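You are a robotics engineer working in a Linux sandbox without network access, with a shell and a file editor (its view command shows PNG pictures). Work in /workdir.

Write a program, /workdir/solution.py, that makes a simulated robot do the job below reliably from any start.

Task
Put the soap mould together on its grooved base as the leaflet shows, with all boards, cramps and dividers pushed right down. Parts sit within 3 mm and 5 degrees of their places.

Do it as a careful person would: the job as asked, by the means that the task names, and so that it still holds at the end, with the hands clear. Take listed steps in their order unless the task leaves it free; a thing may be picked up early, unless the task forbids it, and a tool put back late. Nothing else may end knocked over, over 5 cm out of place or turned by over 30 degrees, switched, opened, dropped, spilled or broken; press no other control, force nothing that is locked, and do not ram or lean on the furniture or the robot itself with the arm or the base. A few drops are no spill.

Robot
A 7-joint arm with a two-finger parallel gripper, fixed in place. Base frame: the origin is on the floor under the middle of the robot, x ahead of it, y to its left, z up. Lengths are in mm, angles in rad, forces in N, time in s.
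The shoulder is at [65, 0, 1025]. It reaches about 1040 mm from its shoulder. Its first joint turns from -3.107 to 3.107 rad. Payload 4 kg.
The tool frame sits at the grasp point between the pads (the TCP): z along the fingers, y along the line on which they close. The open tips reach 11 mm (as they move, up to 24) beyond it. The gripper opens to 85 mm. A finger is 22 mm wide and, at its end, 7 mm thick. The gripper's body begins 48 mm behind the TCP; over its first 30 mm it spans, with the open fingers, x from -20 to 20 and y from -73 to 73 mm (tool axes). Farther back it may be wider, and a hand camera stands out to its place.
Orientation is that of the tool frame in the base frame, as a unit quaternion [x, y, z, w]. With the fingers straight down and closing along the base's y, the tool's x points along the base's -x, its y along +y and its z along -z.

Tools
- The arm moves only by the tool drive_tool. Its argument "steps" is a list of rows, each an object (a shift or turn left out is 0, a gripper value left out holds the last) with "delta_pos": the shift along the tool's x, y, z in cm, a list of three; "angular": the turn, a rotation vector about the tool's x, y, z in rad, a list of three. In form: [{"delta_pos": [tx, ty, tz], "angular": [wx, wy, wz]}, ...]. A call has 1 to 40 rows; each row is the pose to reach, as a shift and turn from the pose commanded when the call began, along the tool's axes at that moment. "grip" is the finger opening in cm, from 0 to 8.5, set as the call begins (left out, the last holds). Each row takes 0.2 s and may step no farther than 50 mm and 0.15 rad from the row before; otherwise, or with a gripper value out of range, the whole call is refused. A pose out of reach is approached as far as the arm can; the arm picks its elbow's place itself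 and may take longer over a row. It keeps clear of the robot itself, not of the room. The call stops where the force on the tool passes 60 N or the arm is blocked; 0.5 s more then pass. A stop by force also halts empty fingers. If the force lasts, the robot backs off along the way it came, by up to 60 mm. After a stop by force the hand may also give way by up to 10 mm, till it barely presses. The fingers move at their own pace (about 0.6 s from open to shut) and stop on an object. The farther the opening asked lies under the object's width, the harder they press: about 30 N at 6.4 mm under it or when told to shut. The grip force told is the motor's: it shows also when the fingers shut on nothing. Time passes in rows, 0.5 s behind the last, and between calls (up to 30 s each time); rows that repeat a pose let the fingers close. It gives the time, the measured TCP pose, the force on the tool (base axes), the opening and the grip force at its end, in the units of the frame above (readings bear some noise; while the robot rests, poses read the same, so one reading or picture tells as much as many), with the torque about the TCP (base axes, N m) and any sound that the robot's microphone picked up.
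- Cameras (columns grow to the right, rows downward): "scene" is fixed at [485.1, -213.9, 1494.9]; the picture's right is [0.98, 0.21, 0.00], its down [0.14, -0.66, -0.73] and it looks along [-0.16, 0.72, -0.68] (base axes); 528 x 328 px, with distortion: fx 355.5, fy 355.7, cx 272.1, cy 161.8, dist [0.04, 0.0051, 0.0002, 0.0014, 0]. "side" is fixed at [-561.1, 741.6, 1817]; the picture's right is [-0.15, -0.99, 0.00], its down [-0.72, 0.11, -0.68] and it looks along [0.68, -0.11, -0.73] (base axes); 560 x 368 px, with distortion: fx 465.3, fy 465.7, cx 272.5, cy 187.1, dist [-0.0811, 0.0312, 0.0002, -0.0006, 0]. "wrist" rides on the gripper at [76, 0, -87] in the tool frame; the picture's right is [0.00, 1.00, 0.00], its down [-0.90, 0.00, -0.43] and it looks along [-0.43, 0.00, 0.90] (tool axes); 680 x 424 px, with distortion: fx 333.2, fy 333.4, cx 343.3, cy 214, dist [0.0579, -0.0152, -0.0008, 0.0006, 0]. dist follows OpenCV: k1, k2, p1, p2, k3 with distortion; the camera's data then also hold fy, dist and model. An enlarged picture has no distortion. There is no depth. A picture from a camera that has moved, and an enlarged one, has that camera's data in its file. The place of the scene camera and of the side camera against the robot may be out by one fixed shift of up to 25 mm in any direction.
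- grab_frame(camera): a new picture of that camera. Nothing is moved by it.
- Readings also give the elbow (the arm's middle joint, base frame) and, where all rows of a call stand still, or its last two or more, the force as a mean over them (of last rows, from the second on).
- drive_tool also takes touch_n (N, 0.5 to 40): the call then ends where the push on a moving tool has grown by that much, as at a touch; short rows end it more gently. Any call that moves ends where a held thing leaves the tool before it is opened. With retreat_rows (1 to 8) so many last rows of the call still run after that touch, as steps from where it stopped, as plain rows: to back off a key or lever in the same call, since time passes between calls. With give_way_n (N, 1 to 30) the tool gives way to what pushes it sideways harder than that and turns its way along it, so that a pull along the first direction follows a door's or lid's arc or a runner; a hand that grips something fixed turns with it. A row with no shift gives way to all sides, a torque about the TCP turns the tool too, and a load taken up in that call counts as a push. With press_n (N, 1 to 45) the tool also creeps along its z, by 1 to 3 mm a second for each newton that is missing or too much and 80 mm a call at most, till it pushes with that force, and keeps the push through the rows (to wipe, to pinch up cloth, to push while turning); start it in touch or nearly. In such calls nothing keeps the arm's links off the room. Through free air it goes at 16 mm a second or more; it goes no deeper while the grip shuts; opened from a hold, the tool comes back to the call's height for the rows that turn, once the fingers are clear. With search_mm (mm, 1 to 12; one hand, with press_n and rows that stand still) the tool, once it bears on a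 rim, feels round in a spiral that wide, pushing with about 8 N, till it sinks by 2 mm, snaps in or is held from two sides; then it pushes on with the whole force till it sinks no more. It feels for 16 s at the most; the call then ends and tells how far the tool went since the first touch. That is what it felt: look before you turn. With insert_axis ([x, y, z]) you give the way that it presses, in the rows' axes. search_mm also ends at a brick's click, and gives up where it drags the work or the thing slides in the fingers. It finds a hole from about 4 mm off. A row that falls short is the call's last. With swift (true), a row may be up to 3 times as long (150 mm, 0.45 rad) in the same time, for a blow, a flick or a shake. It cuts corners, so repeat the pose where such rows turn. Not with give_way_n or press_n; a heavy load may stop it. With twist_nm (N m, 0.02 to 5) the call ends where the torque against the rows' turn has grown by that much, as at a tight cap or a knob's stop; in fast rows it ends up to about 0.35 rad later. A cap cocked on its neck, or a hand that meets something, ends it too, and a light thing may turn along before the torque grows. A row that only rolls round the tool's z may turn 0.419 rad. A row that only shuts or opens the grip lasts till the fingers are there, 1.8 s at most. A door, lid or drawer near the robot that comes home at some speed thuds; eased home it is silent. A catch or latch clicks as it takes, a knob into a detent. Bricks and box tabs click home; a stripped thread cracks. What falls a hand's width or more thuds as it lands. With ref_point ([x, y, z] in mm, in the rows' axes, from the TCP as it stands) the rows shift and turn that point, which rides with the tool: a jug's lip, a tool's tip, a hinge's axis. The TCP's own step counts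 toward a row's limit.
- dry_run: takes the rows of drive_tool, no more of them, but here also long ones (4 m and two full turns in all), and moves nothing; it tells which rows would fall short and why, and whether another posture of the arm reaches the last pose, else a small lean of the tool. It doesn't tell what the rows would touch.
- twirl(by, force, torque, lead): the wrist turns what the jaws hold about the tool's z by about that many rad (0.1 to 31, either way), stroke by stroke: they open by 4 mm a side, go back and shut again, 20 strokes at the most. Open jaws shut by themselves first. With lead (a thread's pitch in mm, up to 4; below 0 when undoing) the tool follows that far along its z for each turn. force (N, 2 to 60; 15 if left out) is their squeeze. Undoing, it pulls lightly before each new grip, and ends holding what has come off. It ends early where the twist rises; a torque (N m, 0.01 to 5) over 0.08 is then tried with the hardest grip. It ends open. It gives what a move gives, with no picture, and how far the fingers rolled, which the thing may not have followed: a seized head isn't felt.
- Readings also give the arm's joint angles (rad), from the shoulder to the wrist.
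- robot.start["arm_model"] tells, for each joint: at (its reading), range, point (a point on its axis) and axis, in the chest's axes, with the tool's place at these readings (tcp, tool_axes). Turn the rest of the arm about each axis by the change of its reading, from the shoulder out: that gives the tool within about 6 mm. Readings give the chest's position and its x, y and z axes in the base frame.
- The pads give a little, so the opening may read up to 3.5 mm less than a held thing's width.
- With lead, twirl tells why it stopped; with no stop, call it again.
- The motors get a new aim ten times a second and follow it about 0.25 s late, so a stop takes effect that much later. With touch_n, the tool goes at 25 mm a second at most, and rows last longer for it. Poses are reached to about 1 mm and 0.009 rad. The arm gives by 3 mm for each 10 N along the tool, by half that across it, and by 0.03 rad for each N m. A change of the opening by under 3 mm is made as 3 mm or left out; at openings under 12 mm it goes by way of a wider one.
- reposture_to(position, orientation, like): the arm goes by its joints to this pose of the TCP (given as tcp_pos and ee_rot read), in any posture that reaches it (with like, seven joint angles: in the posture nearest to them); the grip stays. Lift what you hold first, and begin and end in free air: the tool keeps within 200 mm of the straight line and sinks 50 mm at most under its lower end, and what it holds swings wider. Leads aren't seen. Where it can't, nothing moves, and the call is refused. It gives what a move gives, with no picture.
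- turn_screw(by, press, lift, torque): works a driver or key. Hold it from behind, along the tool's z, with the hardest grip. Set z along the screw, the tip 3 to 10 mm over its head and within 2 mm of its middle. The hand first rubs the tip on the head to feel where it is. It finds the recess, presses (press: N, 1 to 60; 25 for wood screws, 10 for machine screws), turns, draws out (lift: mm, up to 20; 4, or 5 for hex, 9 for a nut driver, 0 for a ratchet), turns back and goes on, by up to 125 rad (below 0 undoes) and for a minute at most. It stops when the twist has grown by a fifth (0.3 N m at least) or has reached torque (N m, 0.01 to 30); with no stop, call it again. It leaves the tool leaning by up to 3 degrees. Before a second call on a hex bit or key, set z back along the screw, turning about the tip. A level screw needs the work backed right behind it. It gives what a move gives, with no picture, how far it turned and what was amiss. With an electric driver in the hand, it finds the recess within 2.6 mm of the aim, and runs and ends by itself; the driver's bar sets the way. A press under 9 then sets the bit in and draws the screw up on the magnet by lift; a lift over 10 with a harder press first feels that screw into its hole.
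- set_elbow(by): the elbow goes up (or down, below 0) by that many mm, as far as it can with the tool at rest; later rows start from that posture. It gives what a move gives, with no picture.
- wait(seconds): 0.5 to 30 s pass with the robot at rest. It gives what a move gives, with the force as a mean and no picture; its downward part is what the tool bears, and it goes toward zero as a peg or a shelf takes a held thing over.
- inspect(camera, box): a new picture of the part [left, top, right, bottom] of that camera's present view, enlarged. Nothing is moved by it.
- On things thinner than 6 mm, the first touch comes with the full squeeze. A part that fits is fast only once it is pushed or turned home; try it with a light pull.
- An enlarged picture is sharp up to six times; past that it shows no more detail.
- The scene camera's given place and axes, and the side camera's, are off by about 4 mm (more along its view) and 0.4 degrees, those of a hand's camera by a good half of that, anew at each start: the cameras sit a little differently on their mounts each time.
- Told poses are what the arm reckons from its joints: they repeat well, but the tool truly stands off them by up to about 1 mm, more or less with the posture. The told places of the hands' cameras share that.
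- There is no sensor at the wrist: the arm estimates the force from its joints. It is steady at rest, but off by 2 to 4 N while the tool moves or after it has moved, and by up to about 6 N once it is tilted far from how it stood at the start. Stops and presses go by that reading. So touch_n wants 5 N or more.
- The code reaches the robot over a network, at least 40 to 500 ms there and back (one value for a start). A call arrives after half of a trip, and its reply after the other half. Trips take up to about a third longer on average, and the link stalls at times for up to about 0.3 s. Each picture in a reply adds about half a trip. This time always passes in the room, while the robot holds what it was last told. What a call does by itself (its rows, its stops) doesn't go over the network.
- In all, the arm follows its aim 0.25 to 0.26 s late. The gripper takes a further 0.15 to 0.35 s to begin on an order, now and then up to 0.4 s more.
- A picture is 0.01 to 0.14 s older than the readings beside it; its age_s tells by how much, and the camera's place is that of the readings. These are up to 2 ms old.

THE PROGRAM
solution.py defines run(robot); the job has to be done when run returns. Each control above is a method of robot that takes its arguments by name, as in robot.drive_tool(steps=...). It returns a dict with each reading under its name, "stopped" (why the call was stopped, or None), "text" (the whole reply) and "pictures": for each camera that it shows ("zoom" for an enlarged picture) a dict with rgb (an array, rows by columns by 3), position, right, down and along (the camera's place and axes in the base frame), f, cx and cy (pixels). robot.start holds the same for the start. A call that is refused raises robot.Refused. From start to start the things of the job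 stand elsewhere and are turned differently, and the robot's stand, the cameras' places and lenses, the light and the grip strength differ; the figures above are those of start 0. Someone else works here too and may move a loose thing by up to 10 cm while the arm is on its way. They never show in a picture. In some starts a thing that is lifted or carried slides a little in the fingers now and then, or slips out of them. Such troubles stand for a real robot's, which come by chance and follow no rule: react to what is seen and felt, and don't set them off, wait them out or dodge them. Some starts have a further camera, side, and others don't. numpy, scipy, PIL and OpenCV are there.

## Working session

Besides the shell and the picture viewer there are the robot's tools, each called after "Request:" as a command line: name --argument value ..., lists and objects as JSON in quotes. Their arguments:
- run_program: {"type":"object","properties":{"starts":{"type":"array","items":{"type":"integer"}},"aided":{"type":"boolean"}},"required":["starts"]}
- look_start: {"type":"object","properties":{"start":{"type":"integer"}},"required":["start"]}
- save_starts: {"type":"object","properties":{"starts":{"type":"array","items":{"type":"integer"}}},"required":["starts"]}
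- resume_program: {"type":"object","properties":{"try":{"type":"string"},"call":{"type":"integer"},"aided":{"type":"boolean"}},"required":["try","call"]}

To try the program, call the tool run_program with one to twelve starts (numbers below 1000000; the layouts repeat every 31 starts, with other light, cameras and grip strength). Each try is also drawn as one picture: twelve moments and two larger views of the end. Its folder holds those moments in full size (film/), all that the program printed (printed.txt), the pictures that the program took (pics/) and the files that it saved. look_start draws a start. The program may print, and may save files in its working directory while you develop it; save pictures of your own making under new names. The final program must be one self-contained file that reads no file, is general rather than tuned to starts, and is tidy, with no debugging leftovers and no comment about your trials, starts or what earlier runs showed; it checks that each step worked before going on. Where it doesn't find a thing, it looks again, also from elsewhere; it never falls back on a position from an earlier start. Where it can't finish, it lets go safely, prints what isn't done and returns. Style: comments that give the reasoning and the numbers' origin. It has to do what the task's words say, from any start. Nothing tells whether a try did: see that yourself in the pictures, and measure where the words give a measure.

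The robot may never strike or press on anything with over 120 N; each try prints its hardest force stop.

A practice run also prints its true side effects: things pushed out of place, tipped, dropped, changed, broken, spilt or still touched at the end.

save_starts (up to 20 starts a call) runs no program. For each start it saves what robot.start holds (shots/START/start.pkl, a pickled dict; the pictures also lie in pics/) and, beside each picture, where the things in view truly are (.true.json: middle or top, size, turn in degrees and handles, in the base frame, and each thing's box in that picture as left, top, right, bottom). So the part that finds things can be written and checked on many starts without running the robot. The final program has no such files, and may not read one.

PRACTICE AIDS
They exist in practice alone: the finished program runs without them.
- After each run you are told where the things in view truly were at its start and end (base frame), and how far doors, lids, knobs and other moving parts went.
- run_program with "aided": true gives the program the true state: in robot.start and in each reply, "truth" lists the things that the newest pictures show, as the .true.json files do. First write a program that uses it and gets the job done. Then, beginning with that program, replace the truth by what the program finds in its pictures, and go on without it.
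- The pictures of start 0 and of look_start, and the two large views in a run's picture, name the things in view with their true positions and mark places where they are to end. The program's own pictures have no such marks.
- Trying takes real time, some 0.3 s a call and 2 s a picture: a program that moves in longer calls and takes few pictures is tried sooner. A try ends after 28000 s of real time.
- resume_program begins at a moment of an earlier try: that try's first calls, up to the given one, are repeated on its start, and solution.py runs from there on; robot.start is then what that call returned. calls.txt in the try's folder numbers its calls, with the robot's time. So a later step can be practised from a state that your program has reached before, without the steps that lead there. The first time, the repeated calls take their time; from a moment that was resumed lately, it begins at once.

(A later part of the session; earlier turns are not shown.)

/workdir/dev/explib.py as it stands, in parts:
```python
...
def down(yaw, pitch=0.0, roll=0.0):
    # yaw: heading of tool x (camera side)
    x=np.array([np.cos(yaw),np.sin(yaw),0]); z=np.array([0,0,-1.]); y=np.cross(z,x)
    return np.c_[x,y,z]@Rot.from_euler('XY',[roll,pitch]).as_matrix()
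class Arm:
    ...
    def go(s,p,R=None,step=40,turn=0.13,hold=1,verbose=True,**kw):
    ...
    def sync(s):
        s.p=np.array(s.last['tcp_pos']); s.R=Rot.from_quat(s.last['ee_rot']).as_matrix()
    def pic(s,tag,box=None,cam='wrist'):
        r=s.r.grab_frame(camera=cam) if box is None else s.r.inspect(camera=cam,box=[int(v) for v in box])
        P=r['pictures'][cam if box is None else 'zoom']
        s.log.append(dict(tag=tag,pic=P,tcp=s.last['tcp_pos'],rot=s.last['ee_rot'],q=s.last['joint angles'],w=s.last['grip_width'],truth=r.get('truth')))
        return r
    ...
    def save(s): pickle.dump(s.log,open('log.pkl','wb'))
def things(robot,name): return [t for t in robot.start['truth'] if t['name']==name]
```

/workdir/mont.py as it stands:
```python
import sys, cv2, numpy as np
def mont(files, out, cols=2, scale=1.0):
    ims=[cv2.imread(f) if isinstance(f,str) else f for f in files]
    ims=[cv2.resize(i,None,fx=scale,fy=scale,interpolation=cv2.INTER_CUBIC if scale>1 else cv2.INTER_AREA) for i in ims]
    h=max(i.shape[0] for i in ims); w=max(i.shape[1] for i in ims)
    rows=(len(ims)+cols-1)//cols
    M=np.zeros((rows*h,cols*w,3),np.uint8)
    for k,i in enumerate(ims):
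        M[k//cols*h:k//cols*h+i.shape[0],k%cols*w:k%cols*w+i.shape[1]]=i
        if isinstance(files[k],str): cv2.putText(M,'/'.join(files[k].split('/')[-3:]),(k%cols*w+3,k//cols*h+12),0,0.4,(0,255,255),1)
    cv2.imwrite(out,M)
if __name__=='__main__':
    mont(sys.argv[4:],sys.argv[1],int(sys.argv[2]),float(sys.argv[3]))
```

View /workdir/tmp/a.png

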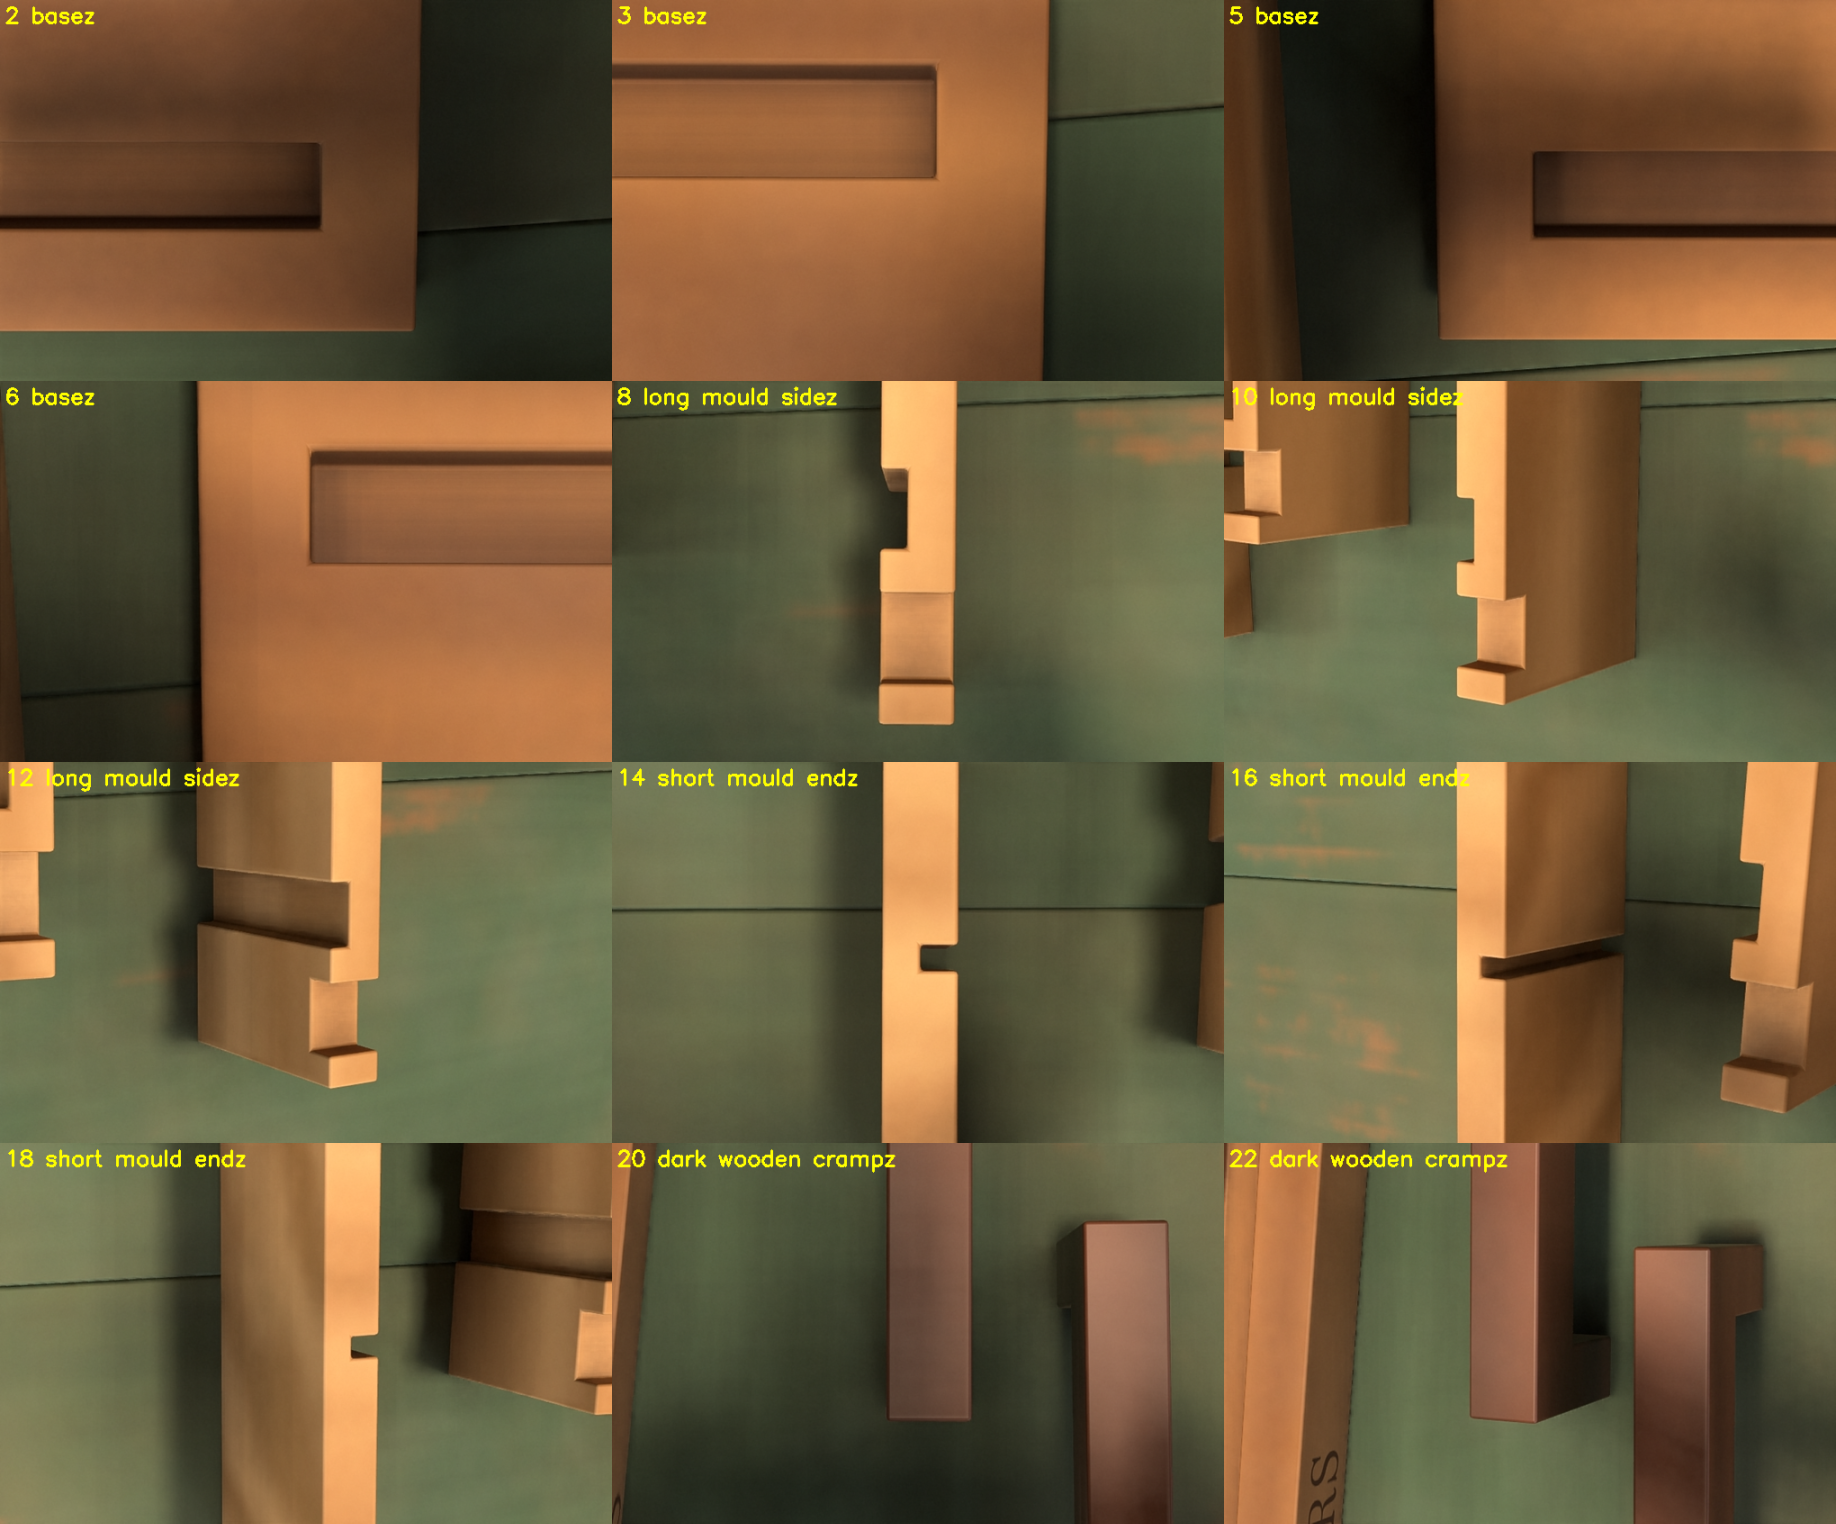

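View /workdir/tmp/b.png

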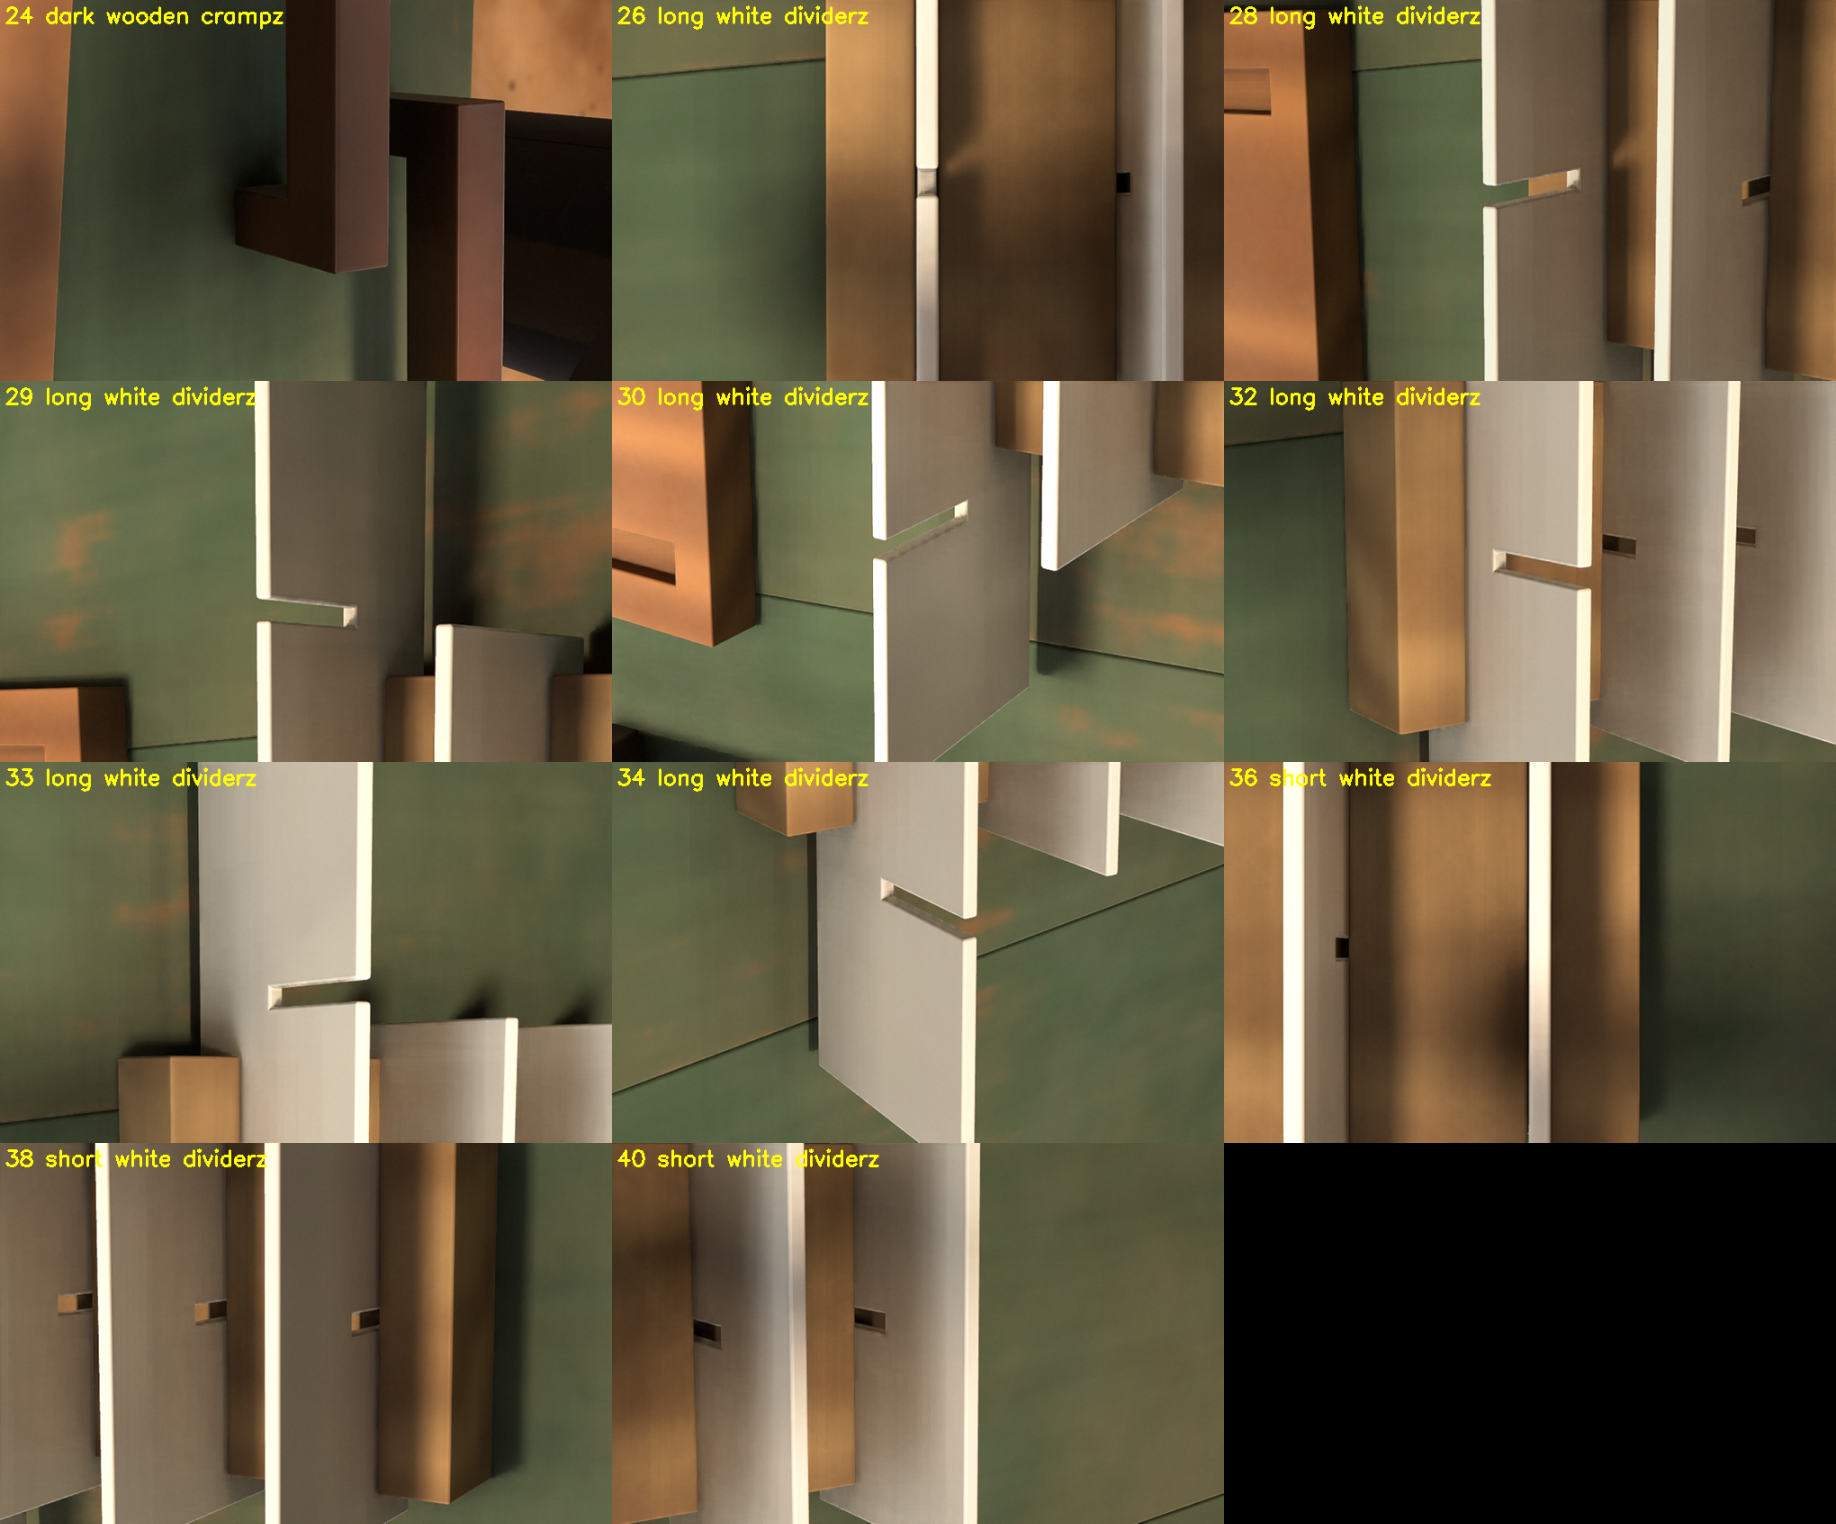

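```bash
cd /workdir; cat dev/explib.py > solution.py; cat >> solution.py <<'E'
def run(robot):
    a=Arm(robot)
    b=things(robot,'grooved mould base')[0]; c=np.array(b['centre']); z0=b['foot_top_z'][0]
    az=np.arctan2(c[1],c[0]-60)
    P=np.array([60+430*np.cos(az),430*np.sin(az),z0+300])
    a.go(P,down(az+np.pi/2),verbose=False)
    def brief(tag):
        r=a.last
        e=np.array(r['tcp_pos'])-a.p; w=Rot.from_matrix(Rot.from_quat(r['ee_rot']).as_matrix()@a.R.T).as_rotvec()
        print(tag,r['time_s'],e.round(1),(w*1000).round(0),r['ft_force'],r['grip_width'],r['gripper_force'],r['stopped'])
    t=things(robot,'long mould side')[0]; cs=np.array(t['centre']); y=np.radians(t['yaw'])
    a.go([cs[0],cs[1],z0+180],down(y),grip=3.4,verbose=False); brief('hover'); a.pic('hover')
    for i in range(2): a.go(a.p,verbose=False); brief('still')
    for ax in range(3):
        for d in [0.3]*4+[-0.3]*4:
            a.go(a.p+np.eye(3)[ax]*d,verbose=False,hold=0); brief('ax%d %+.1f'%(ax,d))
    for d in [0.002]*4+[-0.002]*4:
        a.go(a.p,Rot.from_rotvec([0,0,d]).as_matrix()@a.R,verbose=False,hold=0); brief('yaw %+.3f'%d)
    a.go([cs[0],cs[1],z0+55],verbose=False); brief('down'); a.pic('down')
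    a.go(a.p,grip=0,hold=0,verbose=False); brief('shut'); a.pic('shut')
    a.go(a.p+[0,0,90],verbose=False); brief('lift'); a.pic('lift')
    yb=np.radians(b['yaw']); u=np.array([np.cos(yb),np.sin(yb),0]); v=np.array([-u[1],u[0],0])
    X=c-v*62; X[2]=z0+145
    a.go(X,down(yb),verbose=False); brief('over')
    X[2]=z0+55+22+5
    a.go(X,verbose=False); brief('pre'); a.pic('pre'); a.pic('s',cam='scene'); a.pic('s',cam='side')
    X[2]=z0+55+10
    r=a.go(X,step=2,touch_n=6,verbose=False); brief('touch'); print(r['text'])
    a.sync(); r=a.go(a.p,verbose=False); brief('null')
    r=a.go(a.p,hold=10,press_n=15,search_mm=3,verbose=False); brief('search'); print(r['text'])
    a.pic('in')
    a.sync(); r=a.go(a.p,verbose=False); brief('null')
    a.go(a.p,grip=3.0,hold=0,verbose=False); brief('open')
    a.go(a.p+[0,0,150],verbose=False); brief('up'); print(a.pic('after')['truth'])
    a.save()
E
```

```text
(no output)
```

Request:
run_program --starts '[23]' --aided true

```text
start 23: the program ran to its end; ended at 89 s after 56 calls; force stops 0; side effects: none; picture: runs/007_start23/film.png
truly, at the start (base frame, mm): grooved mould base middle [419.0, 379.0, 752.0], turned -53.0 degrees; long mould side middle [281.0, 546.0, 772.0], turned 39.0 degrees; short mould end middle [98.0, 593.0, 768.0], turned -49.0 degrees; dark wooden cramp middle [416.0, 142.0, 763.0], turned 42.0 degrees; long mould side middle [257.0, 626.0, 772.0], turned 38.0 degrees; short mould end middle [166.0, 738.0, 768.0], turned 10.0 degrees; dark wooden cramp middle [299.0, 214.0, 763.0], turned 43.0 degrees; long white divider middle [630.0, 171.0, 784.0], turned 36.0 degrees; short white divider middle [657.0, 134.0, 784.0], turned -54.0 degrees; short white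 divider middle [683.0, 98.0, 784.0], turned -54.0 degrees; short white divider middle [710.0, 62.0, 784.0], turned -54.0 degrees
truly, at the end (base frame, mm): grooved mould base middle [420.0, 378.0, 752.0], turned -53.0 degrees; long mould side middle [370.0, 341.0, 787.0], turned -53.0 degrees; short mould end middle [98.0, 593.0, 768.0], turned -49.0 degrees; dark wooden cramp middle [416.0, 142.0, 763.0], turned 42.0 degrees; long mould side middle [257.0, 626.0, 772.0], turned 38.0 degrees; short mould end middle [166.0, 738.0, 768.0], turned 10.0 degrees; dark wooden cramp middle [299.0, 214.0, 763.0], turned 43.0 degrees; long white divider middle [630.0, 171.0, 784.0], turned 36.0 degrees; short white divider middle [657.0, 134.0, 784.0], turned -54.0 degrees; short white divider middle [683.0, 98.0, 784.0], turned -54.0 degrees; short white divider middle [710.0, 62.0, 784.0], turned -54.0 degrees; leaflet middle [639.0, 615.0, 874.0], turned -60.0 degrees; divider holder middle [670.0, 116.0, 756.0], turned -54.0 degrees
.62]
moment: [-0.37, 0.03, -0.15]
grip_width: 14.1
gripper_force: 25.0
joint angles: [1.326, 0.777, 0.782, 1.789, -0.695, 0.88, -1.138]
elbow: [139.1, 288.0, 1321.9]
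joints allow a turn about the tool's z of: [2.269, -5.76]
the tool went since the first touch: [0.2, 0.8, -2.9]
chest position: [-0.1, -0.0, 1024.9]
chest axes: [[1.0, 0.0, 0.0002], [0.0, 1.0, 0.0001], [-0.0002, -0.0001, 1.0]]
null 83.8 [0. 0. 0.] [0. 0. 0.] [-3.6, 1.0, 3.5] 14.1 25.2 None
open 86.2 [0.  0.  0.1] [-0. -0. -3.] [0.1, 1.8, -1.9] 30.3 0.1 None
up 88.1 [ 0.9 -1.9 -3. ] [ 5. -3. 15.] [2.3, 1.1, -0.5] 30.3 0.1 None
[{'name': 'grooved mould base', 'centre': [420.0, 378.0, 752.0], 'size': [360.0, 176.0, 22.0], 'yaw': -53.0, 'tilt': 0, 'foot_top_z': [741.0, 763.0]}, {'name': 'long mould side', 'centre': [370.0, 341.0, 787.0], 'size': [326.0, 14.0, 62.0], 'yaw': -53.0, 'tilt': 0, 'foot_top_z': [756.0, 818.0]}, {'name': 'short mould end', 'centre': [98.0, 593.0, 768.0], 'size': [14.0, 119.0, 55.0], 'yaw': -49.0, 'tilt': 0, 'foot_top_z': [741.0, 796.0]}, {'name': 'dark wooden cramp', 'centre': [416.0, 142.0, 763.0], 'size': [16.0, 169.0, 44.0], 'yaw': 42.0, 'tilt': 0, 'foot_top_z': [741.0, 785.0]}, {'name': 'long mould side', 'centre': [257.0, 626.0, 772.0], 'size': [326.0, 14.0, 62.0], 'yaw': 38.0, 'tilt': 0, 'foot_top_z': [741.0, 803.0]}, {'name': 'short mould end', 'centre': [166.0, 738.0, 768.0], 'size': [14.0, 119.0, 55.0], 'yaw': 10.0, 'tilt': 0, 'foot_top_z': [741.0, 796.0]}, {'name': 'dark wooden cramp', 'centre': [299.0, 214.0, 763.0], 'size': [16.0, 169.0, 44.0], 'yaw': 43.0, 'tilt': 0, 'foot_top_z': [741.0, 785.0]}, {'name': 'long white divider', 'centre': [630.0, 171.0, 784.0], 'size': [243.0, 4.0, 70.0], 'yaw': 36.0, 'tilt': 0, 'foot_top_z': [749.0, 819.0]}, {'name': 'short white divider', 'centre': [657.0, 134.0, 784.0], 'size': [4.0, 109.0, 70.0], 'yaw': -54.0, 'tilt': 0, 'foot_top_z': [749.0, 819.0]}, {'name': 'short white divider', 'centre': [683.0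, 98.0, 784.0], 'size': [4.0, 109.0, 70.0], 'yaw': -54.0, 'tilt': 0, 'foot_top_z': [749.0, 819.0]}, {'name': 'short white divider', 'centre': [710.0, 62.0, 784.0], 'size': [4.0, 109.0, 70.0], 'yaw': -54.0, 'tilt': 0, 'foot_top_z': [749.0, 819.0]}, {'name': 'leaflet', 'centre': [639.0, 615.0, 874.0], 'size': [420.0, 193.0, 265.0], 'yaw': -60.0, 'tilt': 0, 'foot_top_z': [741.0, 1006.0]}, {'name': 'divider holder', 'centre': [670.0, 116.0, 756.0], 'size': [180.0, 90.0, 30.0], 'yaw': -54.0, 'tilt': 0, 'foot_top_z': [741.0, 771.0]}]
```

```bash
cd /workdir; cut -c1-260 runs/007_start23/printed.txt | head -60; python3 mont.py tmp/a.png 3 0.9 $(ls runs/007_start23/pics/*.png | sed -n '4,12p')
```

```text
hover 6.1 [-0.1  0.3 -0.2] [-3.  3.  3.] [1.6, 1.6, -0.3] 33.6 0.1 None
still 8.0 [0.  0.1 0. ] [-1.  2.  3.] [1.5, 1.6, -0.4] 33.6 0.0 None
still 9.4 [0.  0.1 0. ] [-1.  2.  3.] [1.6, 1.6, -0.3] 33.6 0.0 None
ax0 +0.3 10.5 [-0.3  0.1  0. ] [-1.  2.  3.] [1.6, 1.5, -0.3] 33.6 0.0 None
ax0 +0.3 11.6 [-0.6  0.   0. ] [-1.  2.  3.] [1.6, 1.6, -0.4] 33.6 0.1 None
ax0 +0.3 12.8 [-0.9  0.1  0. ] [-1.  2.  3.] [1.6, 1.6, -0.4] 33.6 0.1 None
ax0 +0.3 13.9 [ 0.2 -0.1  0.3] [1. 3. 3.] [1.3, 2.3, -0.9] 33.6 0.0 None
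ax0 -0.3 15.1 [0.4 0.  0.2] [-1.  2.  3.] [1.3, 2.2, -0.9] 33.6 0.0 None
ax0 -0.3 16.2 [-0.5  0.   0. ] [-1.  2.  3.] [2.2, 2.2, -1.1] 33.6 0.0 None
ax0 -0.3 17.3 [-0.2  0.   0. ] [-1.  2.  3.] [2.2, 2.3, -1.0] 33.6 0.1 None
ax0 -0.3 18.5 [0.1 0.  0. ] [-1.  2.  3.] [2.1, 2.3, -1.0] 33.6 0.0 None
ax1 +0.3 19.6 [ 0.1 -0.3  0. ] [-1.  2.  3.] [2.2, 2.3, -1.0] 33.6 0.1 None
ax1 +0.3 20.7 [ 0.1 -0.7  0. ] [-1.  2.  3.] [2.2, 2.3, -1.1] 33.6 0.0 None
ax1 +0.3 21.8 [-0.7  0.4 -0.1] [-1.  2.  3.] [1.9, 1.6, -0.8] 33.6 0.1 None
ax1 +0.3 22.9 [-0.6  0.  -0.1] [-1.  2.  3.] [2.0, 1.6, -0.9] 33.6 0.1 None
ax1 -0.3 24.1 [-0.6  0.3 -0.1] [-1.  2.  3.] [1.9, 1.6, -0.9] 33.6 0.1 None
ax1 -0.3 25.2 [-0.6  0.6 -0.1] [-1.  2.  3.] [1.9, 1.6, -0.8] 33.6 0.0 None
ax1 -0.3 26.4 [ 0.4 -0.2 -0.1] [-1.  2.  3.] [1.1, 2.0, -1.2] 33.6 0.1 None
ax1 -0.3 27.5 [0.3 0.1 0. ] [-1.  2.  3.] [1.0, 2.0, -1.2] 33.6 0.1 None
ax2 +0.3 28.6 [ 0.3  0.1 -0.3] [-1.  2.  3.] [1.1, 2.0, -1.3] 33.6 0.0 None
ax2 +0.3 29.7 [ 0.3  0.1 -0.6] [-1.  2.  3.] [1.1, 2.0, -1.2] 33.6 0.0 None
ax2 +0.3 30.9 [0.1 0.  0.2] [-1.  2.  3.] [1.0, 2.0, -1.5] 33.6 0.1 None
ax2 +0.3 32.0 [ 0.1 -0.1 -0.2] [-1.  2.  3.] [1.0, 2.1, -1.5] 33.6 0.1 None
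ax2 -0.3 33.1 [ 0.1 -0.1  0.1] [-1.  2.  3.] [1.0, 2.1, -1.5] 33.6 0.1 None
ax2 -0.3 34.3 [ 0.1 -0.1  0.4] [-1.  2.  3.] [1.0, 2.1, -1.5] 33.6 0.0 None
ax2 -0.3 35.4 [ 0.3  0.2 -0.3] [1. 3. 3.] [0.9, 2.1, -1.2] 33.6 0.0 None
ax2 -0.3 36.6 [0.3 0.1 0. ] [-1.  2.  3.] [0.9, 2.2, -1.3] 33.6 0.1 None
yaw +0.002 37.7 [0.3 0.1 0. ] [-1.  2.  1.] [0.9, 2.2, -1.3] 33.6 0.1 None
yaw +0.002 38.8 [0.3 0.1 0. ] [-1.  2. -1.] [0.9, 2.2, -1.3] 33.6 0.1 None
yaw +0.002 39.9 [0.3 0.1 0. ] [-1.  2. -3.] [0.9, 2.2, -1.3] 33.6 0.0 None
yaw +0.002 41.1 [0.3 0.1 0. ] [-1.  2. -5.] [0.9, 2.2, -1.3] 33.6 0.1 None
yaw -0.002 42.2 [0.3 0.1 0. ] [-1.  2. -3.] [0.9, 2.3, -1.3] 33.6 0.1 None
yaw -0.002 43.3 [0.3 0.1 0. ] [-1.  2. -1.] [0.9, 2.2, -1.3] 33.6 0.1 None
yaw -0.002 44.5 [0.3 0.1 0. ] [-1.  2.  1.] [0.9, 2.2, -1.3] 33.6 0.1 None
yaw -0.002 45.6 [0.3 0.1 0. ] [-1.  2.  3.] [0.9, 2.2, -1.3] 33.6 0.1 None
down 47.5 [-0.4 -0.3 -0.5] [-3.  3.  3.] [0.6, 1.6, -0.2] 33.6 0.1 None
shut 49.9 [-0.3  0.2 -0.1] [1. 3. 3.] [0.5, 1.8, -0.2] 14.1 24.4 None
lift 52.3 [-0.1 -0.4 -0.3] [-3.  3.  3.] [2.2, 1.5, -2.5] 14.1 25.0 None
over 56.7 [-0.4 -0.6 -0.1] [-6. -4. -1.] [1.3, 1.2, -2.3] 14.1 24.8 None
pre 58.2 [-0.2 -0.3 -0.4] [-4. -0. -1.] [2.2, 0.6, -2.0] 14.1 24.8 None
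touch 63.0 [ 0.5 -0.1  4.8] [-2.  1.  0.] [2.4, 2.0, -0.1] 14.1 24.5 stopped in row 9: the force on the tool changed by as much as was asked; the commanded pose now lies on the row's line, as far along as the tool got
time_s: 63.0
tcp_pos: [370.0, 341.6, 810.8]
ee_rot: [0.895, -0.446, 0.0, 0.001]
ft_force: [2.4, 2.0, -0.1]
moment: [-0.1, 0.46, 0.13]
grip_width: 14.1
gripper_force: 24.5
joint angles: [1.342, 0.777, 0.812, 1.796, -0.712, 0.892, -1.126]
elbow: [135.1, 289.0, 1322.0]
joints allow a turn about the tool's z of: [2.269, -5.76]
chest position: [0.0, 0.1, 1024.9]
chest axes: [[1.0, 0.0, 0.0], [0.0, 1.0, 0.0], [0.0, 0.0, 1.0]]
stopped in row 9: the force on the tool changed by as much as was asked; the commanded pose now lies on the row's line, as far along as the tool got
null 64.3 [0. 0. 0.] [0. 0. 0.] [2.5, 1.6, 0.0] 14.1 24.5 None
search 81.8 [ 0.2  1.  -2.9] [-4.  2.  7.] [-3.6, 1.0, 3.6] 14.1 25.0 None
time_s: 81.8
tcp_pos: [370.2, 342.6, 807.9]
ee_rot: [0.897, -0.443, 0.0, 0.003]
ft_force: [-3.6, 1.0, 3.6]
```

View /workdir/tmp/a.png

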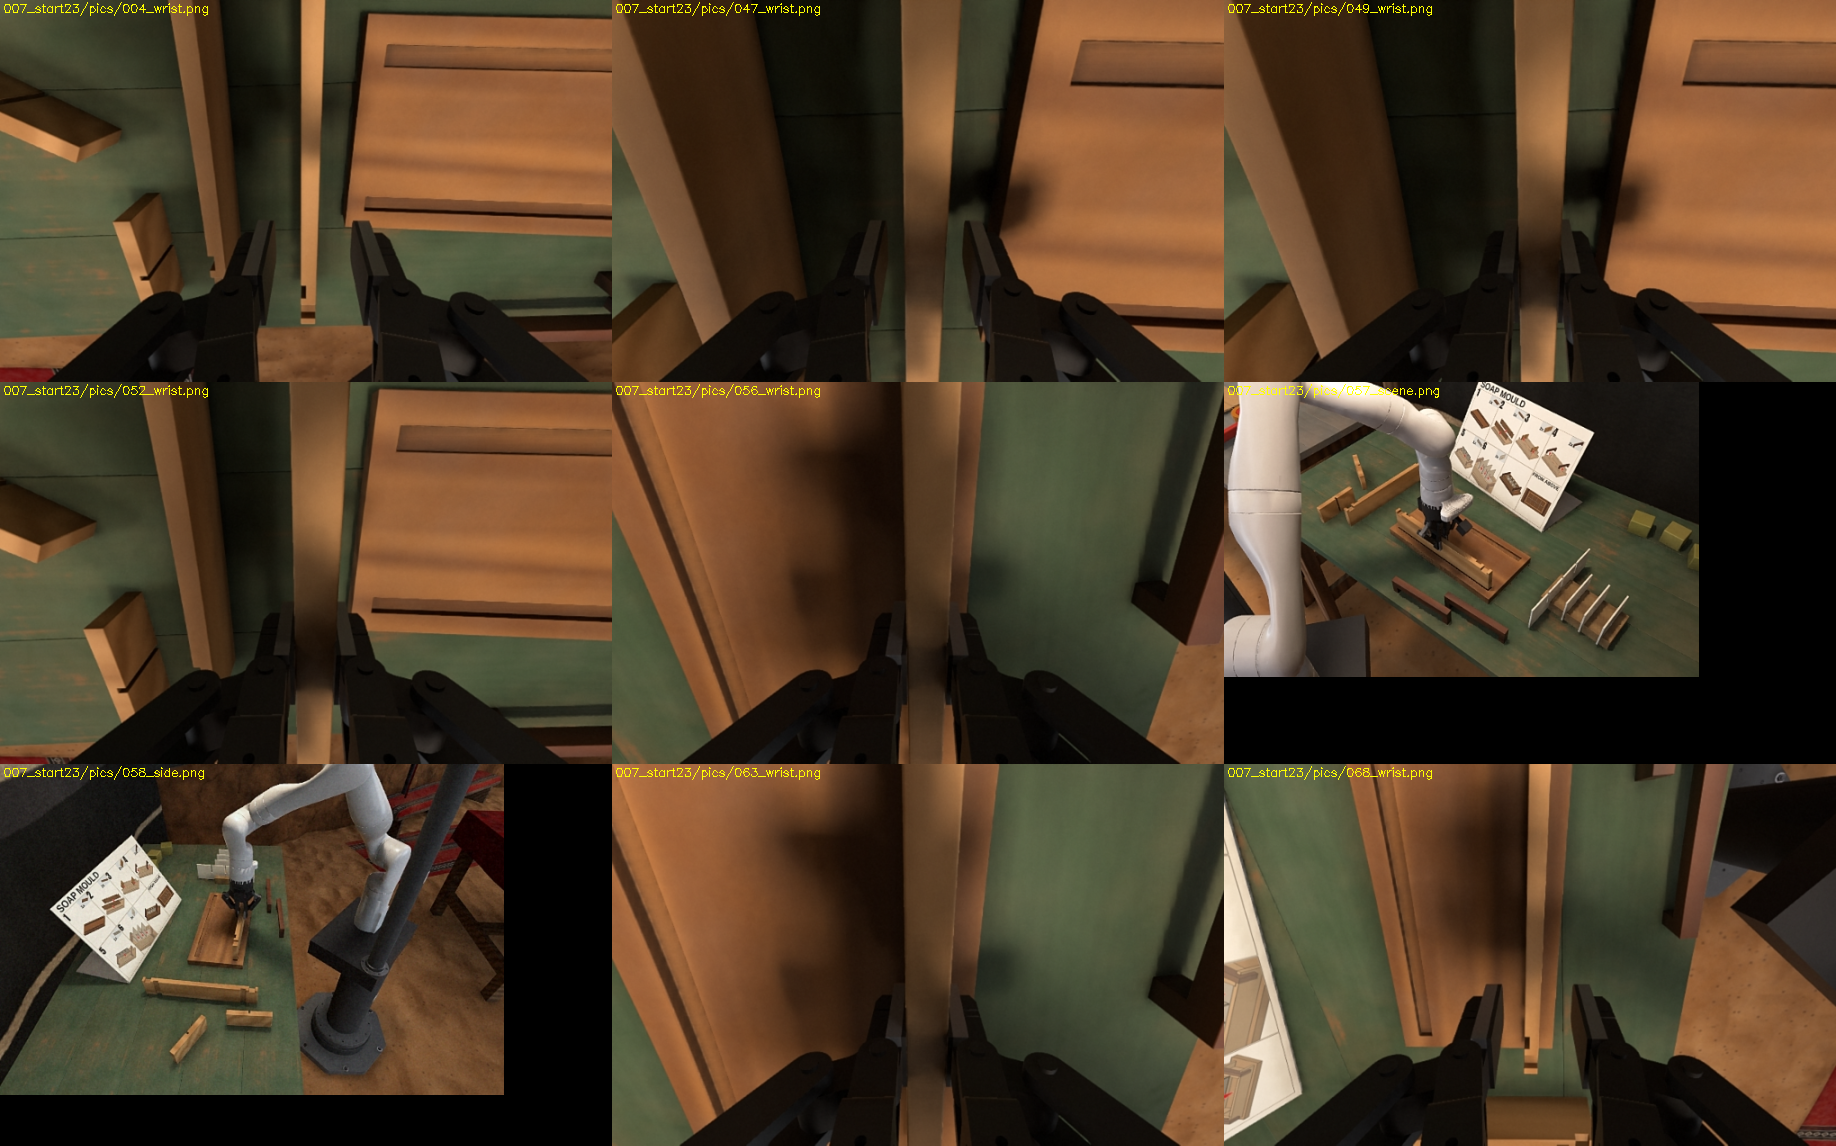

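```bash
cd /workdir; cat dev/explib.py > solution.py; cat >> solution.py <<'E'
def run(robot):
    a=Arm(robot)
    b=things(robot,'grooved mould base')[0]; c=np.array(b['centre']); z0=b['foot_top_z'][0]
    az=np.arctan2(c[1],c[0]-60)
    P=np.array([60+430*np.cos(az),430*np.sin(az),z0+300])
    a.go(P,down(az+np.pi/2),verbose=False)
    yb=np.radians(b['yaw'])
    def err(p,R):
        r=a.last
        return np.array(r['tcp_pos'])-p, Rot.from_matrix(Rot.from_quat(r['ee_rot']).as_matrix()@R.T).as_rotvec()
    def f(e,w): return '%4.1f %4.1f %4.1f |%3.0f %3.0f %3.0f'%(*e,*(w*1000))
    for yaw,gain,dz,kw in ((yb+np.pi/2,0,2,{}),(yb+np.pi/2,0.7,2,{}),(yb,0,2,{}),(yb,0.7,2,{}),(yb,0,6,dict(step=2,touch_n=8)),(yb,0.7,6,dict(step=2,touch_n=8)),(yb,0,4,dict(step=1.3,hold=2))):
        R=down(yaw); p=np.array([c[0],c[1],z0+180.])
        a.go(p,R,verbose=False); p=p-[0,0,40]; a.go(p,R,verbose=False)
        print('--',gain,dz,kw,f(*err(p,R)))
        for i in range(8):
            e,w=err(p,R)
            p=p-[0,0,dz]
            a.go(a.p-[0,0,dz]-gain*e*[1,1,0],Rot.from_rotvec(-gain*w).as_matrix()@a.R,verbose=False,**{'hold':0,**kw})
            print(f(*err(p,R)),'  vs cmd ',f(*err(a.p,a.R)) if gain else a.last['joint angles'])
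E
```

```text
(no output)
```

Request:
run_program --starts '[8,3]' --aided true

```text
start 8: the program ran to its end; ended at 88 s after 71 calls; force stops 0; side effects: none; picture: runs/008_start8/film.png
truly, at the start (base frame, mm): grooved mould base middle [473.0, 441.0, 751.0], turned -45.0 degrees; long mould side middle [321.0, 600.0, 772.0], turned 42.0 degrees; short mould end middle [157.0, 582.0, 768.0], turned -40.0 degrees; dark wooden cramp middle [438.0, 212.0, 762.0], turned 40.0 degrees; long mould side middle [250.0, 610.0, 772.0], turned 42.0 degrees; short mould end middle [154.0, 678.0, 768.0], turned 109.0 degrees; dark wooden cramp middle [315.0, 398.0, 762.0], turned -143.0 degrees; long white divider middle [611.0, 179.0, 783.0], turned 26.0 degrees; short white divider middle [631.0, 139.0, 783.0], turned -64.0 degrees; short white divider middle [650.0, 98.0, 783.0], turned -64.0 degrees; short white divider middle [670.0, 58.0, 783.0], turned -64.0 degrees
truly, at the end (base frame, mm): grooved mould base middle [473.0, 441.0, 751.0], turned -45.0 degrees; long mould side middle [321.0, 600.0, 772.0], turned 42.0 degrees; short mould end middle [157.0, 582.0, 768.0], turned -40.0 degrees; dark wooden cramp middle [438.0, 212.0, 762.0], turned 40.0 degrees; long mould side middle [250.0, 610.0, 772.0], turned 42.0 degrees; short mould end middle [154.0, 678.0, 768.0], turned 109.0 degrees; dark wooden cramp middle [315.0, 398.0, 762.0], turned -143.0 degrees; long white divider middle [611.0, 179.0, 783.0], turned 26.0 degrees; short white divider middle [631.0, 139.0, 783.0], turned -64.0 degrees; short white divider middle [650.0, 98.0, 783.0], turned -64.0 degrees; short white divider middle [670.0, 58.0,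 783.0], turned -64.0 degrees; leaflet middle [596.0, 744.0, 873.0], turned -43.0 degrees; divider holder middle [641.0, 118.0, 755.0], turned -64.0 degrees
-0.4  0.7 -0.1 | -1  -1  -3
 0.3 -0.8 -0.3 |  0  -4  -0   vs cmd  -0.1 -0.2 -0.3 | -1  -4  -3
 0.0  0.6 -0.1 | -4   2  -0   vs cmd  -0.1  0.6 -0.1 | -5  -1  -3
 0.0 -0.3  0.0 |  4   5   8   vs cmd  -0.1  0.1  0.0 |  0   3   5
 0.0 -0.4 -0.1 | -0  -6  -0   vs cmd  -0.1 -0.2 -0.1 | -1  -4   2
 0.1 -0.3  0.0 | -3   3  -2   vs cmd  -0.0 -0.4  0.0 | -4   1  -0
-- 0 6 {'step': 2, 'touch_n': 8} -0.4  0.3 -0.3 |  0   0  -0
 0.0  0.1 -0.4 |  0   0  -0   vs cmd  [1.183, 0.946, 0.836, 1.147, -0.67, 1.312, -1.194]
-0.1  0.0 -0.1 |  0   0  -0   vs cmd  [1.183, 0.951, 0.831, 1.154, -0.674, 1.3, -1.192]
-0.1  0.3  0.0 |  0   0  -0   vs cmd  [1.183, 0.958, 0.827, 1.161, -0.677, 1.288, -1.189]
-0.1  0.5 -0.2 |  0   0  -0   vs cmd  [1.182, 0.965, 0.824, 1.166, -0.681, 1.276, -1.185]
 0.1  0.2 -0.4 |  0   0  -0   vs cmd  [1.182, 0.972, 0.819, 1.175, -0.684, 1.262, -1.182]
 0.1 -0.2 -0.9 |  0   0  -0   vs cmd  [1.182, 0.979, 0.813, 1.182, -0.688, 1.25, -1.178]
-0.6  0.4 -0.2 |  0   0  -0   vs cmd  [1.182, 0.984, 0.81, 1.189, -0.691, 1.237, -1.176]
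-0.5  0.6 -0.5 |  0   0   1   vs cmd  [1.187, 0.998, 0.824, 1.194, -0.712, 1.234, -1.164]
-- 0.7 6 {'step': 2, 'touch_n': 8}  0.1  0.1 -0.3 |  0   0  -0
 0.0 -0.1 -0.4 |  0   0  -0   vs cmd   0.1 -0.0 -0.4 |  0   0  -1
-0.2 -0.1 -0.3 |  0   0  -0   vs cmd  -0.1 -0.1 -0.3 |  0   0  -1
 0.3  0.0 -0.3 |  0   0  -0   vs cmd   0.2 -0.1 -0.3 |  0   0  -2
-0.5  0.5 -0.1 |  0   0  -0   vs cmd  -0.4  0.4 -0.1 |  0   0  -2
-0.4 -0.5 -0.6 |  0   0  -0   vs cmd  -0.6 -0.2 -0.6 |  0   0  -2
 0.7 -0.3  0.4 |  0   0  -0   vs cmd   0.2 -0.4  0.4 |  0   0  -3
 0.1  0.2  0.1 |  0   0  -0   vs cmd   0.1 -0.1  0.1 |  0   0  -3
 0.1  0.1 -0.4 |  0   0  -0   vs cmd   0.2 -0.0 -0.4 |  0   0  -3
-- 0 4 {'step': 1.3, 'hold': 2} -0.1 -0.1 -0.2 |  0   0  -0
 0.5 -0.2  0.3 |  0   0  -0   vs cmd  [1.183, 0.942, 0.838, 1.143, -0.67, 1.318, -1.196]
-0.2  0.3 -0.3 |  0   0  -0   vs cmd  [1.183, 0.948, 0.834, 1.148, -0.672, 1.307, -1.194]
-0.2  0.3  0.0 |  0   0  -0   vs cmd  [1.183, 0.951, 0.833, 1.154, -0.674, 1.3, -1.192]
-0.2  0.4  0.0 |  0   0  -0   vs cmd  [1.183, 0.956, 0.829, 1.159, -0.677, 1.292, -1.19]
 0.1  0.6 -0.6 |  0   0  -0   vs cmd  [1.183, 0.962, 0.826, 1.162, -0.679, 1.283, -1.189]
-0.3  0.3  0.1 |  0   0  -0   vs cmd  [1.183, 0.963, 0.824, 1.169, -0.681, 1.274, -1.185]
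 0.0  0.4  0.1 |  0   0  -0   vs cmd  [1.182, 0.969, 0.82, 1.173, -0.682, 1.267, -1.183]
-0.2  0.2 -0.3 |  0   0  -0   vs cmd  [1.182, 0.974, 0.817, 1.178, -0.686, 1.258, -1.182]

start 3: the program ran to its end; ended at 85 s after 71 calls; force stops 0; side effects: none; picture: runs/008_start3/film.png
truly, at the start (base frame, mm): grooved mould base middle [510.0, 441.0, 741.0], turned -48.0 degrees; long mould side middle [360.0, 598.0, 761.0], turned 38.0 degrees; short mould end middle [248.0, 768.0, 758.0], turned 162.0 degrees; dark wooden cramp middle [428.0, 260.0, 752.0], turned 38.0 degrees; long mould side middle [327.0, 617.0, 761.0], turned 40.0 degrees; short mould end middle [256.0, 625.0, 758.0], turned 143.0 degrees; dark wooden cramp middle [312.0, 410.0, 752.0], turned 41.0 degrees; long white divider middle [642.0, 189.0, 773.0], turned 51.0 degrees; short white divider middle [676.0, 160.0, 773.0], turned -39.0 degrees; short white divider middle [711.0, 132.0, 773.0], turned -39.0 degrees; short white divider middle [746.0, 103.0, 773.0], turned -39.0 degrees
truly, at the end (base frame, mm): grooved mould base middle [510.0, 441.0, 741.0], turned -48.0 degrees; long mould side middle [360.0, 598.0, 761.0], turned 38.0 degrees; short mould end middle [248.0, 768.0, 758.0], turned 162.0 degrees; dark wooden cramp middle [428.0, 260.0, 752.0], turned 38.0 degrees; long mould side middle [327.0, 617.0, 761.0], turned 40.0 degrees; short mould end middle [256.0, 625.0, 758.0], turned 143.0 degrees; dark wooden cramp middle [312.0, 410.0, 752.0], turned 41.0 degrees; long white divider middle [642.0, 189.0, 773.0], turned 51.0 degrees; short white divider middle [676.0, 160.0, 773.0], turned -39.0 degrees; short white divider middle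 [711.0, 132.0, 773.0], turned -39.0 degrees; short white divider middle [746.0, 103.0, 773.0], turned -39.0 degrees; leaflet middle [775.0, 553.0, 863.0], turned -29.0 degrees; divider holder middle [694.0, 146.0, 745.0], turned -39.0 degrees
 -0.5  0.1 | -0  -2  -0
-0.9  0.3  0.0 |  2  -1  -0   vs cmd  -0.3  0.0  0.0 |  1  -2  -0
-0.2 -0.7 -0.8 |  2  -1  -0   vs cmd  -0.3 -0.8 -0.8 |  3  -3  -1
 0.3 -0.1  0.6 |  2  -1  -0   vs cmd   0.1 -0.7  0.6 |  4  -3  -1
 0.1  0.1 -0.5 |  2  -1  -0   vs cmd   0.1 -0.5 -0.5 |  5  -4  -1
 0.1  0.3 -0.2 | -3   3  -0   vs cmd   0.2 -0.3 -0.2 |  2  -0  -1
-- 0 6 {'step': 2, 'touch_n': 8} -0.2 -0.8  0.3 | -1  -2  -0
-0.2  0.2 -0.4 | -1  -2  -0   vs cmd  [1.122, 1.031, 0.897, 1.023, -0.75, 1.379, -1.213]
-0.1  0.2 -0.7 | -1  -2  -0   vs cmd  [1.122, 1.037, 0.894, 1.031, -0.752, 1.367, -1.21]
 0.0  0.1 -0.1 | -1  -2  -0   vs cmd  [1.122, 1.042, 0.888, 1.037, -0.756, 1.354, -1.206]
 0.7 -0.5  0.1 | -1  -2  -0   vs cmd  [1.122, 1.049, 0.885, 1.045, -0.757, 1.342, -1.203]
 0.2 -0.1  0.0 | -1  -2  -0   vs cmd  [1.122, 1.056, 0.881, 1.051, -0.761, 1.332, -1.201]
 0.0  0.0 -0.1 | -1  -2  -0   vs cmd  [1.129, 1.068, 0.899, 1.059, -0.782, 1.326, -1.189]
 0.2  0.2 -0.1 | -1  -2  -0   vs cmd  [1.129, 1.075, 0.894, 1.063, -0.785, 1.316, -1.187]
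 0.3 -0.7  0.0 | -1  -2  -0   vs cmd  [1.127, 1.082, 0.888, 1.07, -0.789, 1.304, -1.182]
-- 0.7 6 {'step': 2, 'touch_n': 8}  0.0 -0.3  0.0 | -1  -2  -0
 0.3 -0.1 -0.4 | -1  -2  -0   vs cmd   0.3 -0.3 -0.4 | -1  -3  -0
-0.1  0.0  0.2 | -1  -2  -0   vs cmd   0.1 -0.3  0.2 | -2  -4  -0
-0.3  0.3 -0.3 | -1  -2  -0   vs cmd  -0.2  0.0 -0.3 | -3  -6  -0
 0.3 -0.1  0.2 |  6   8  -0   vs cmd   0.2 -0.2  0.2 |  4   3  -0
-0.2 -0.1  0.0 | -1  -2  -0   vs cmd  -0.1 -0.2  0.0 |  1  -1  -0
-0.1  0.2 -0.2 | -1  -2  -0   vs cmd  -0.1 -0.0 -0.2 |  0  -2  -1
 0.8  0.1  0.2 | -1  -2  -0   vs cmd   0.7  0.0  0.2 | -0  -4  -1
-0.3  0.0  0.4 | -1  -2  -0   vs cmd   0.2 -0.0  0.4 | -1  -5  -1
-- 0 4 {'step': 1.3, 'hold': 2}  0.0 -0.3  0.4 | -1  -2  -0
 0.2 -0.4  0.5 | -1  -2  -0   vs cmd  [1.126, 1.031, 0.911, 1.023, -0.759, 1.388, -1.208]
 0.8 -0.3 -0.4 | -1  -2  -0   vs cmd  [1.124, 1.037, 0.909, 1.026, -0.761, 1.379, -1.206]
-0.3  0.3  0.2 | -1  -2  -0   vs cmd  [1.127, 1.04, 0.906, 1.031, -0.763, 1.372, -1.204]
 0.0 -0.1 -0.2 | -1  -2  -0   vs cmd  [1.127, 1.044, 0.904, 1.038, -0.764, 1.361, -1.201]
 0.3 -0.3  0.2 | -1  -2  -0   vs cmd  [1.126, 1.047, 0.901, 1.04, -0.766, 1.356, -1.201]
 0.5  0.0  0.2 | -1  -2  -0   vs cmd  [1.126, 1.052, 0.897, 1.045, -0.768, 1.347, -1.197]
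 0.4 -0.2 -0.3 | -1  -2  -0   vs cmd  [1.126, 1.058, 0.895, 1.049, -0.771, 1.339, -1.196]
 0.2  0.0 -0.2 | -1  -2  -0   vs cmd  [1.127, 1.061, 0.892, 1.056, -0.773, 1.33, -1.194]
```

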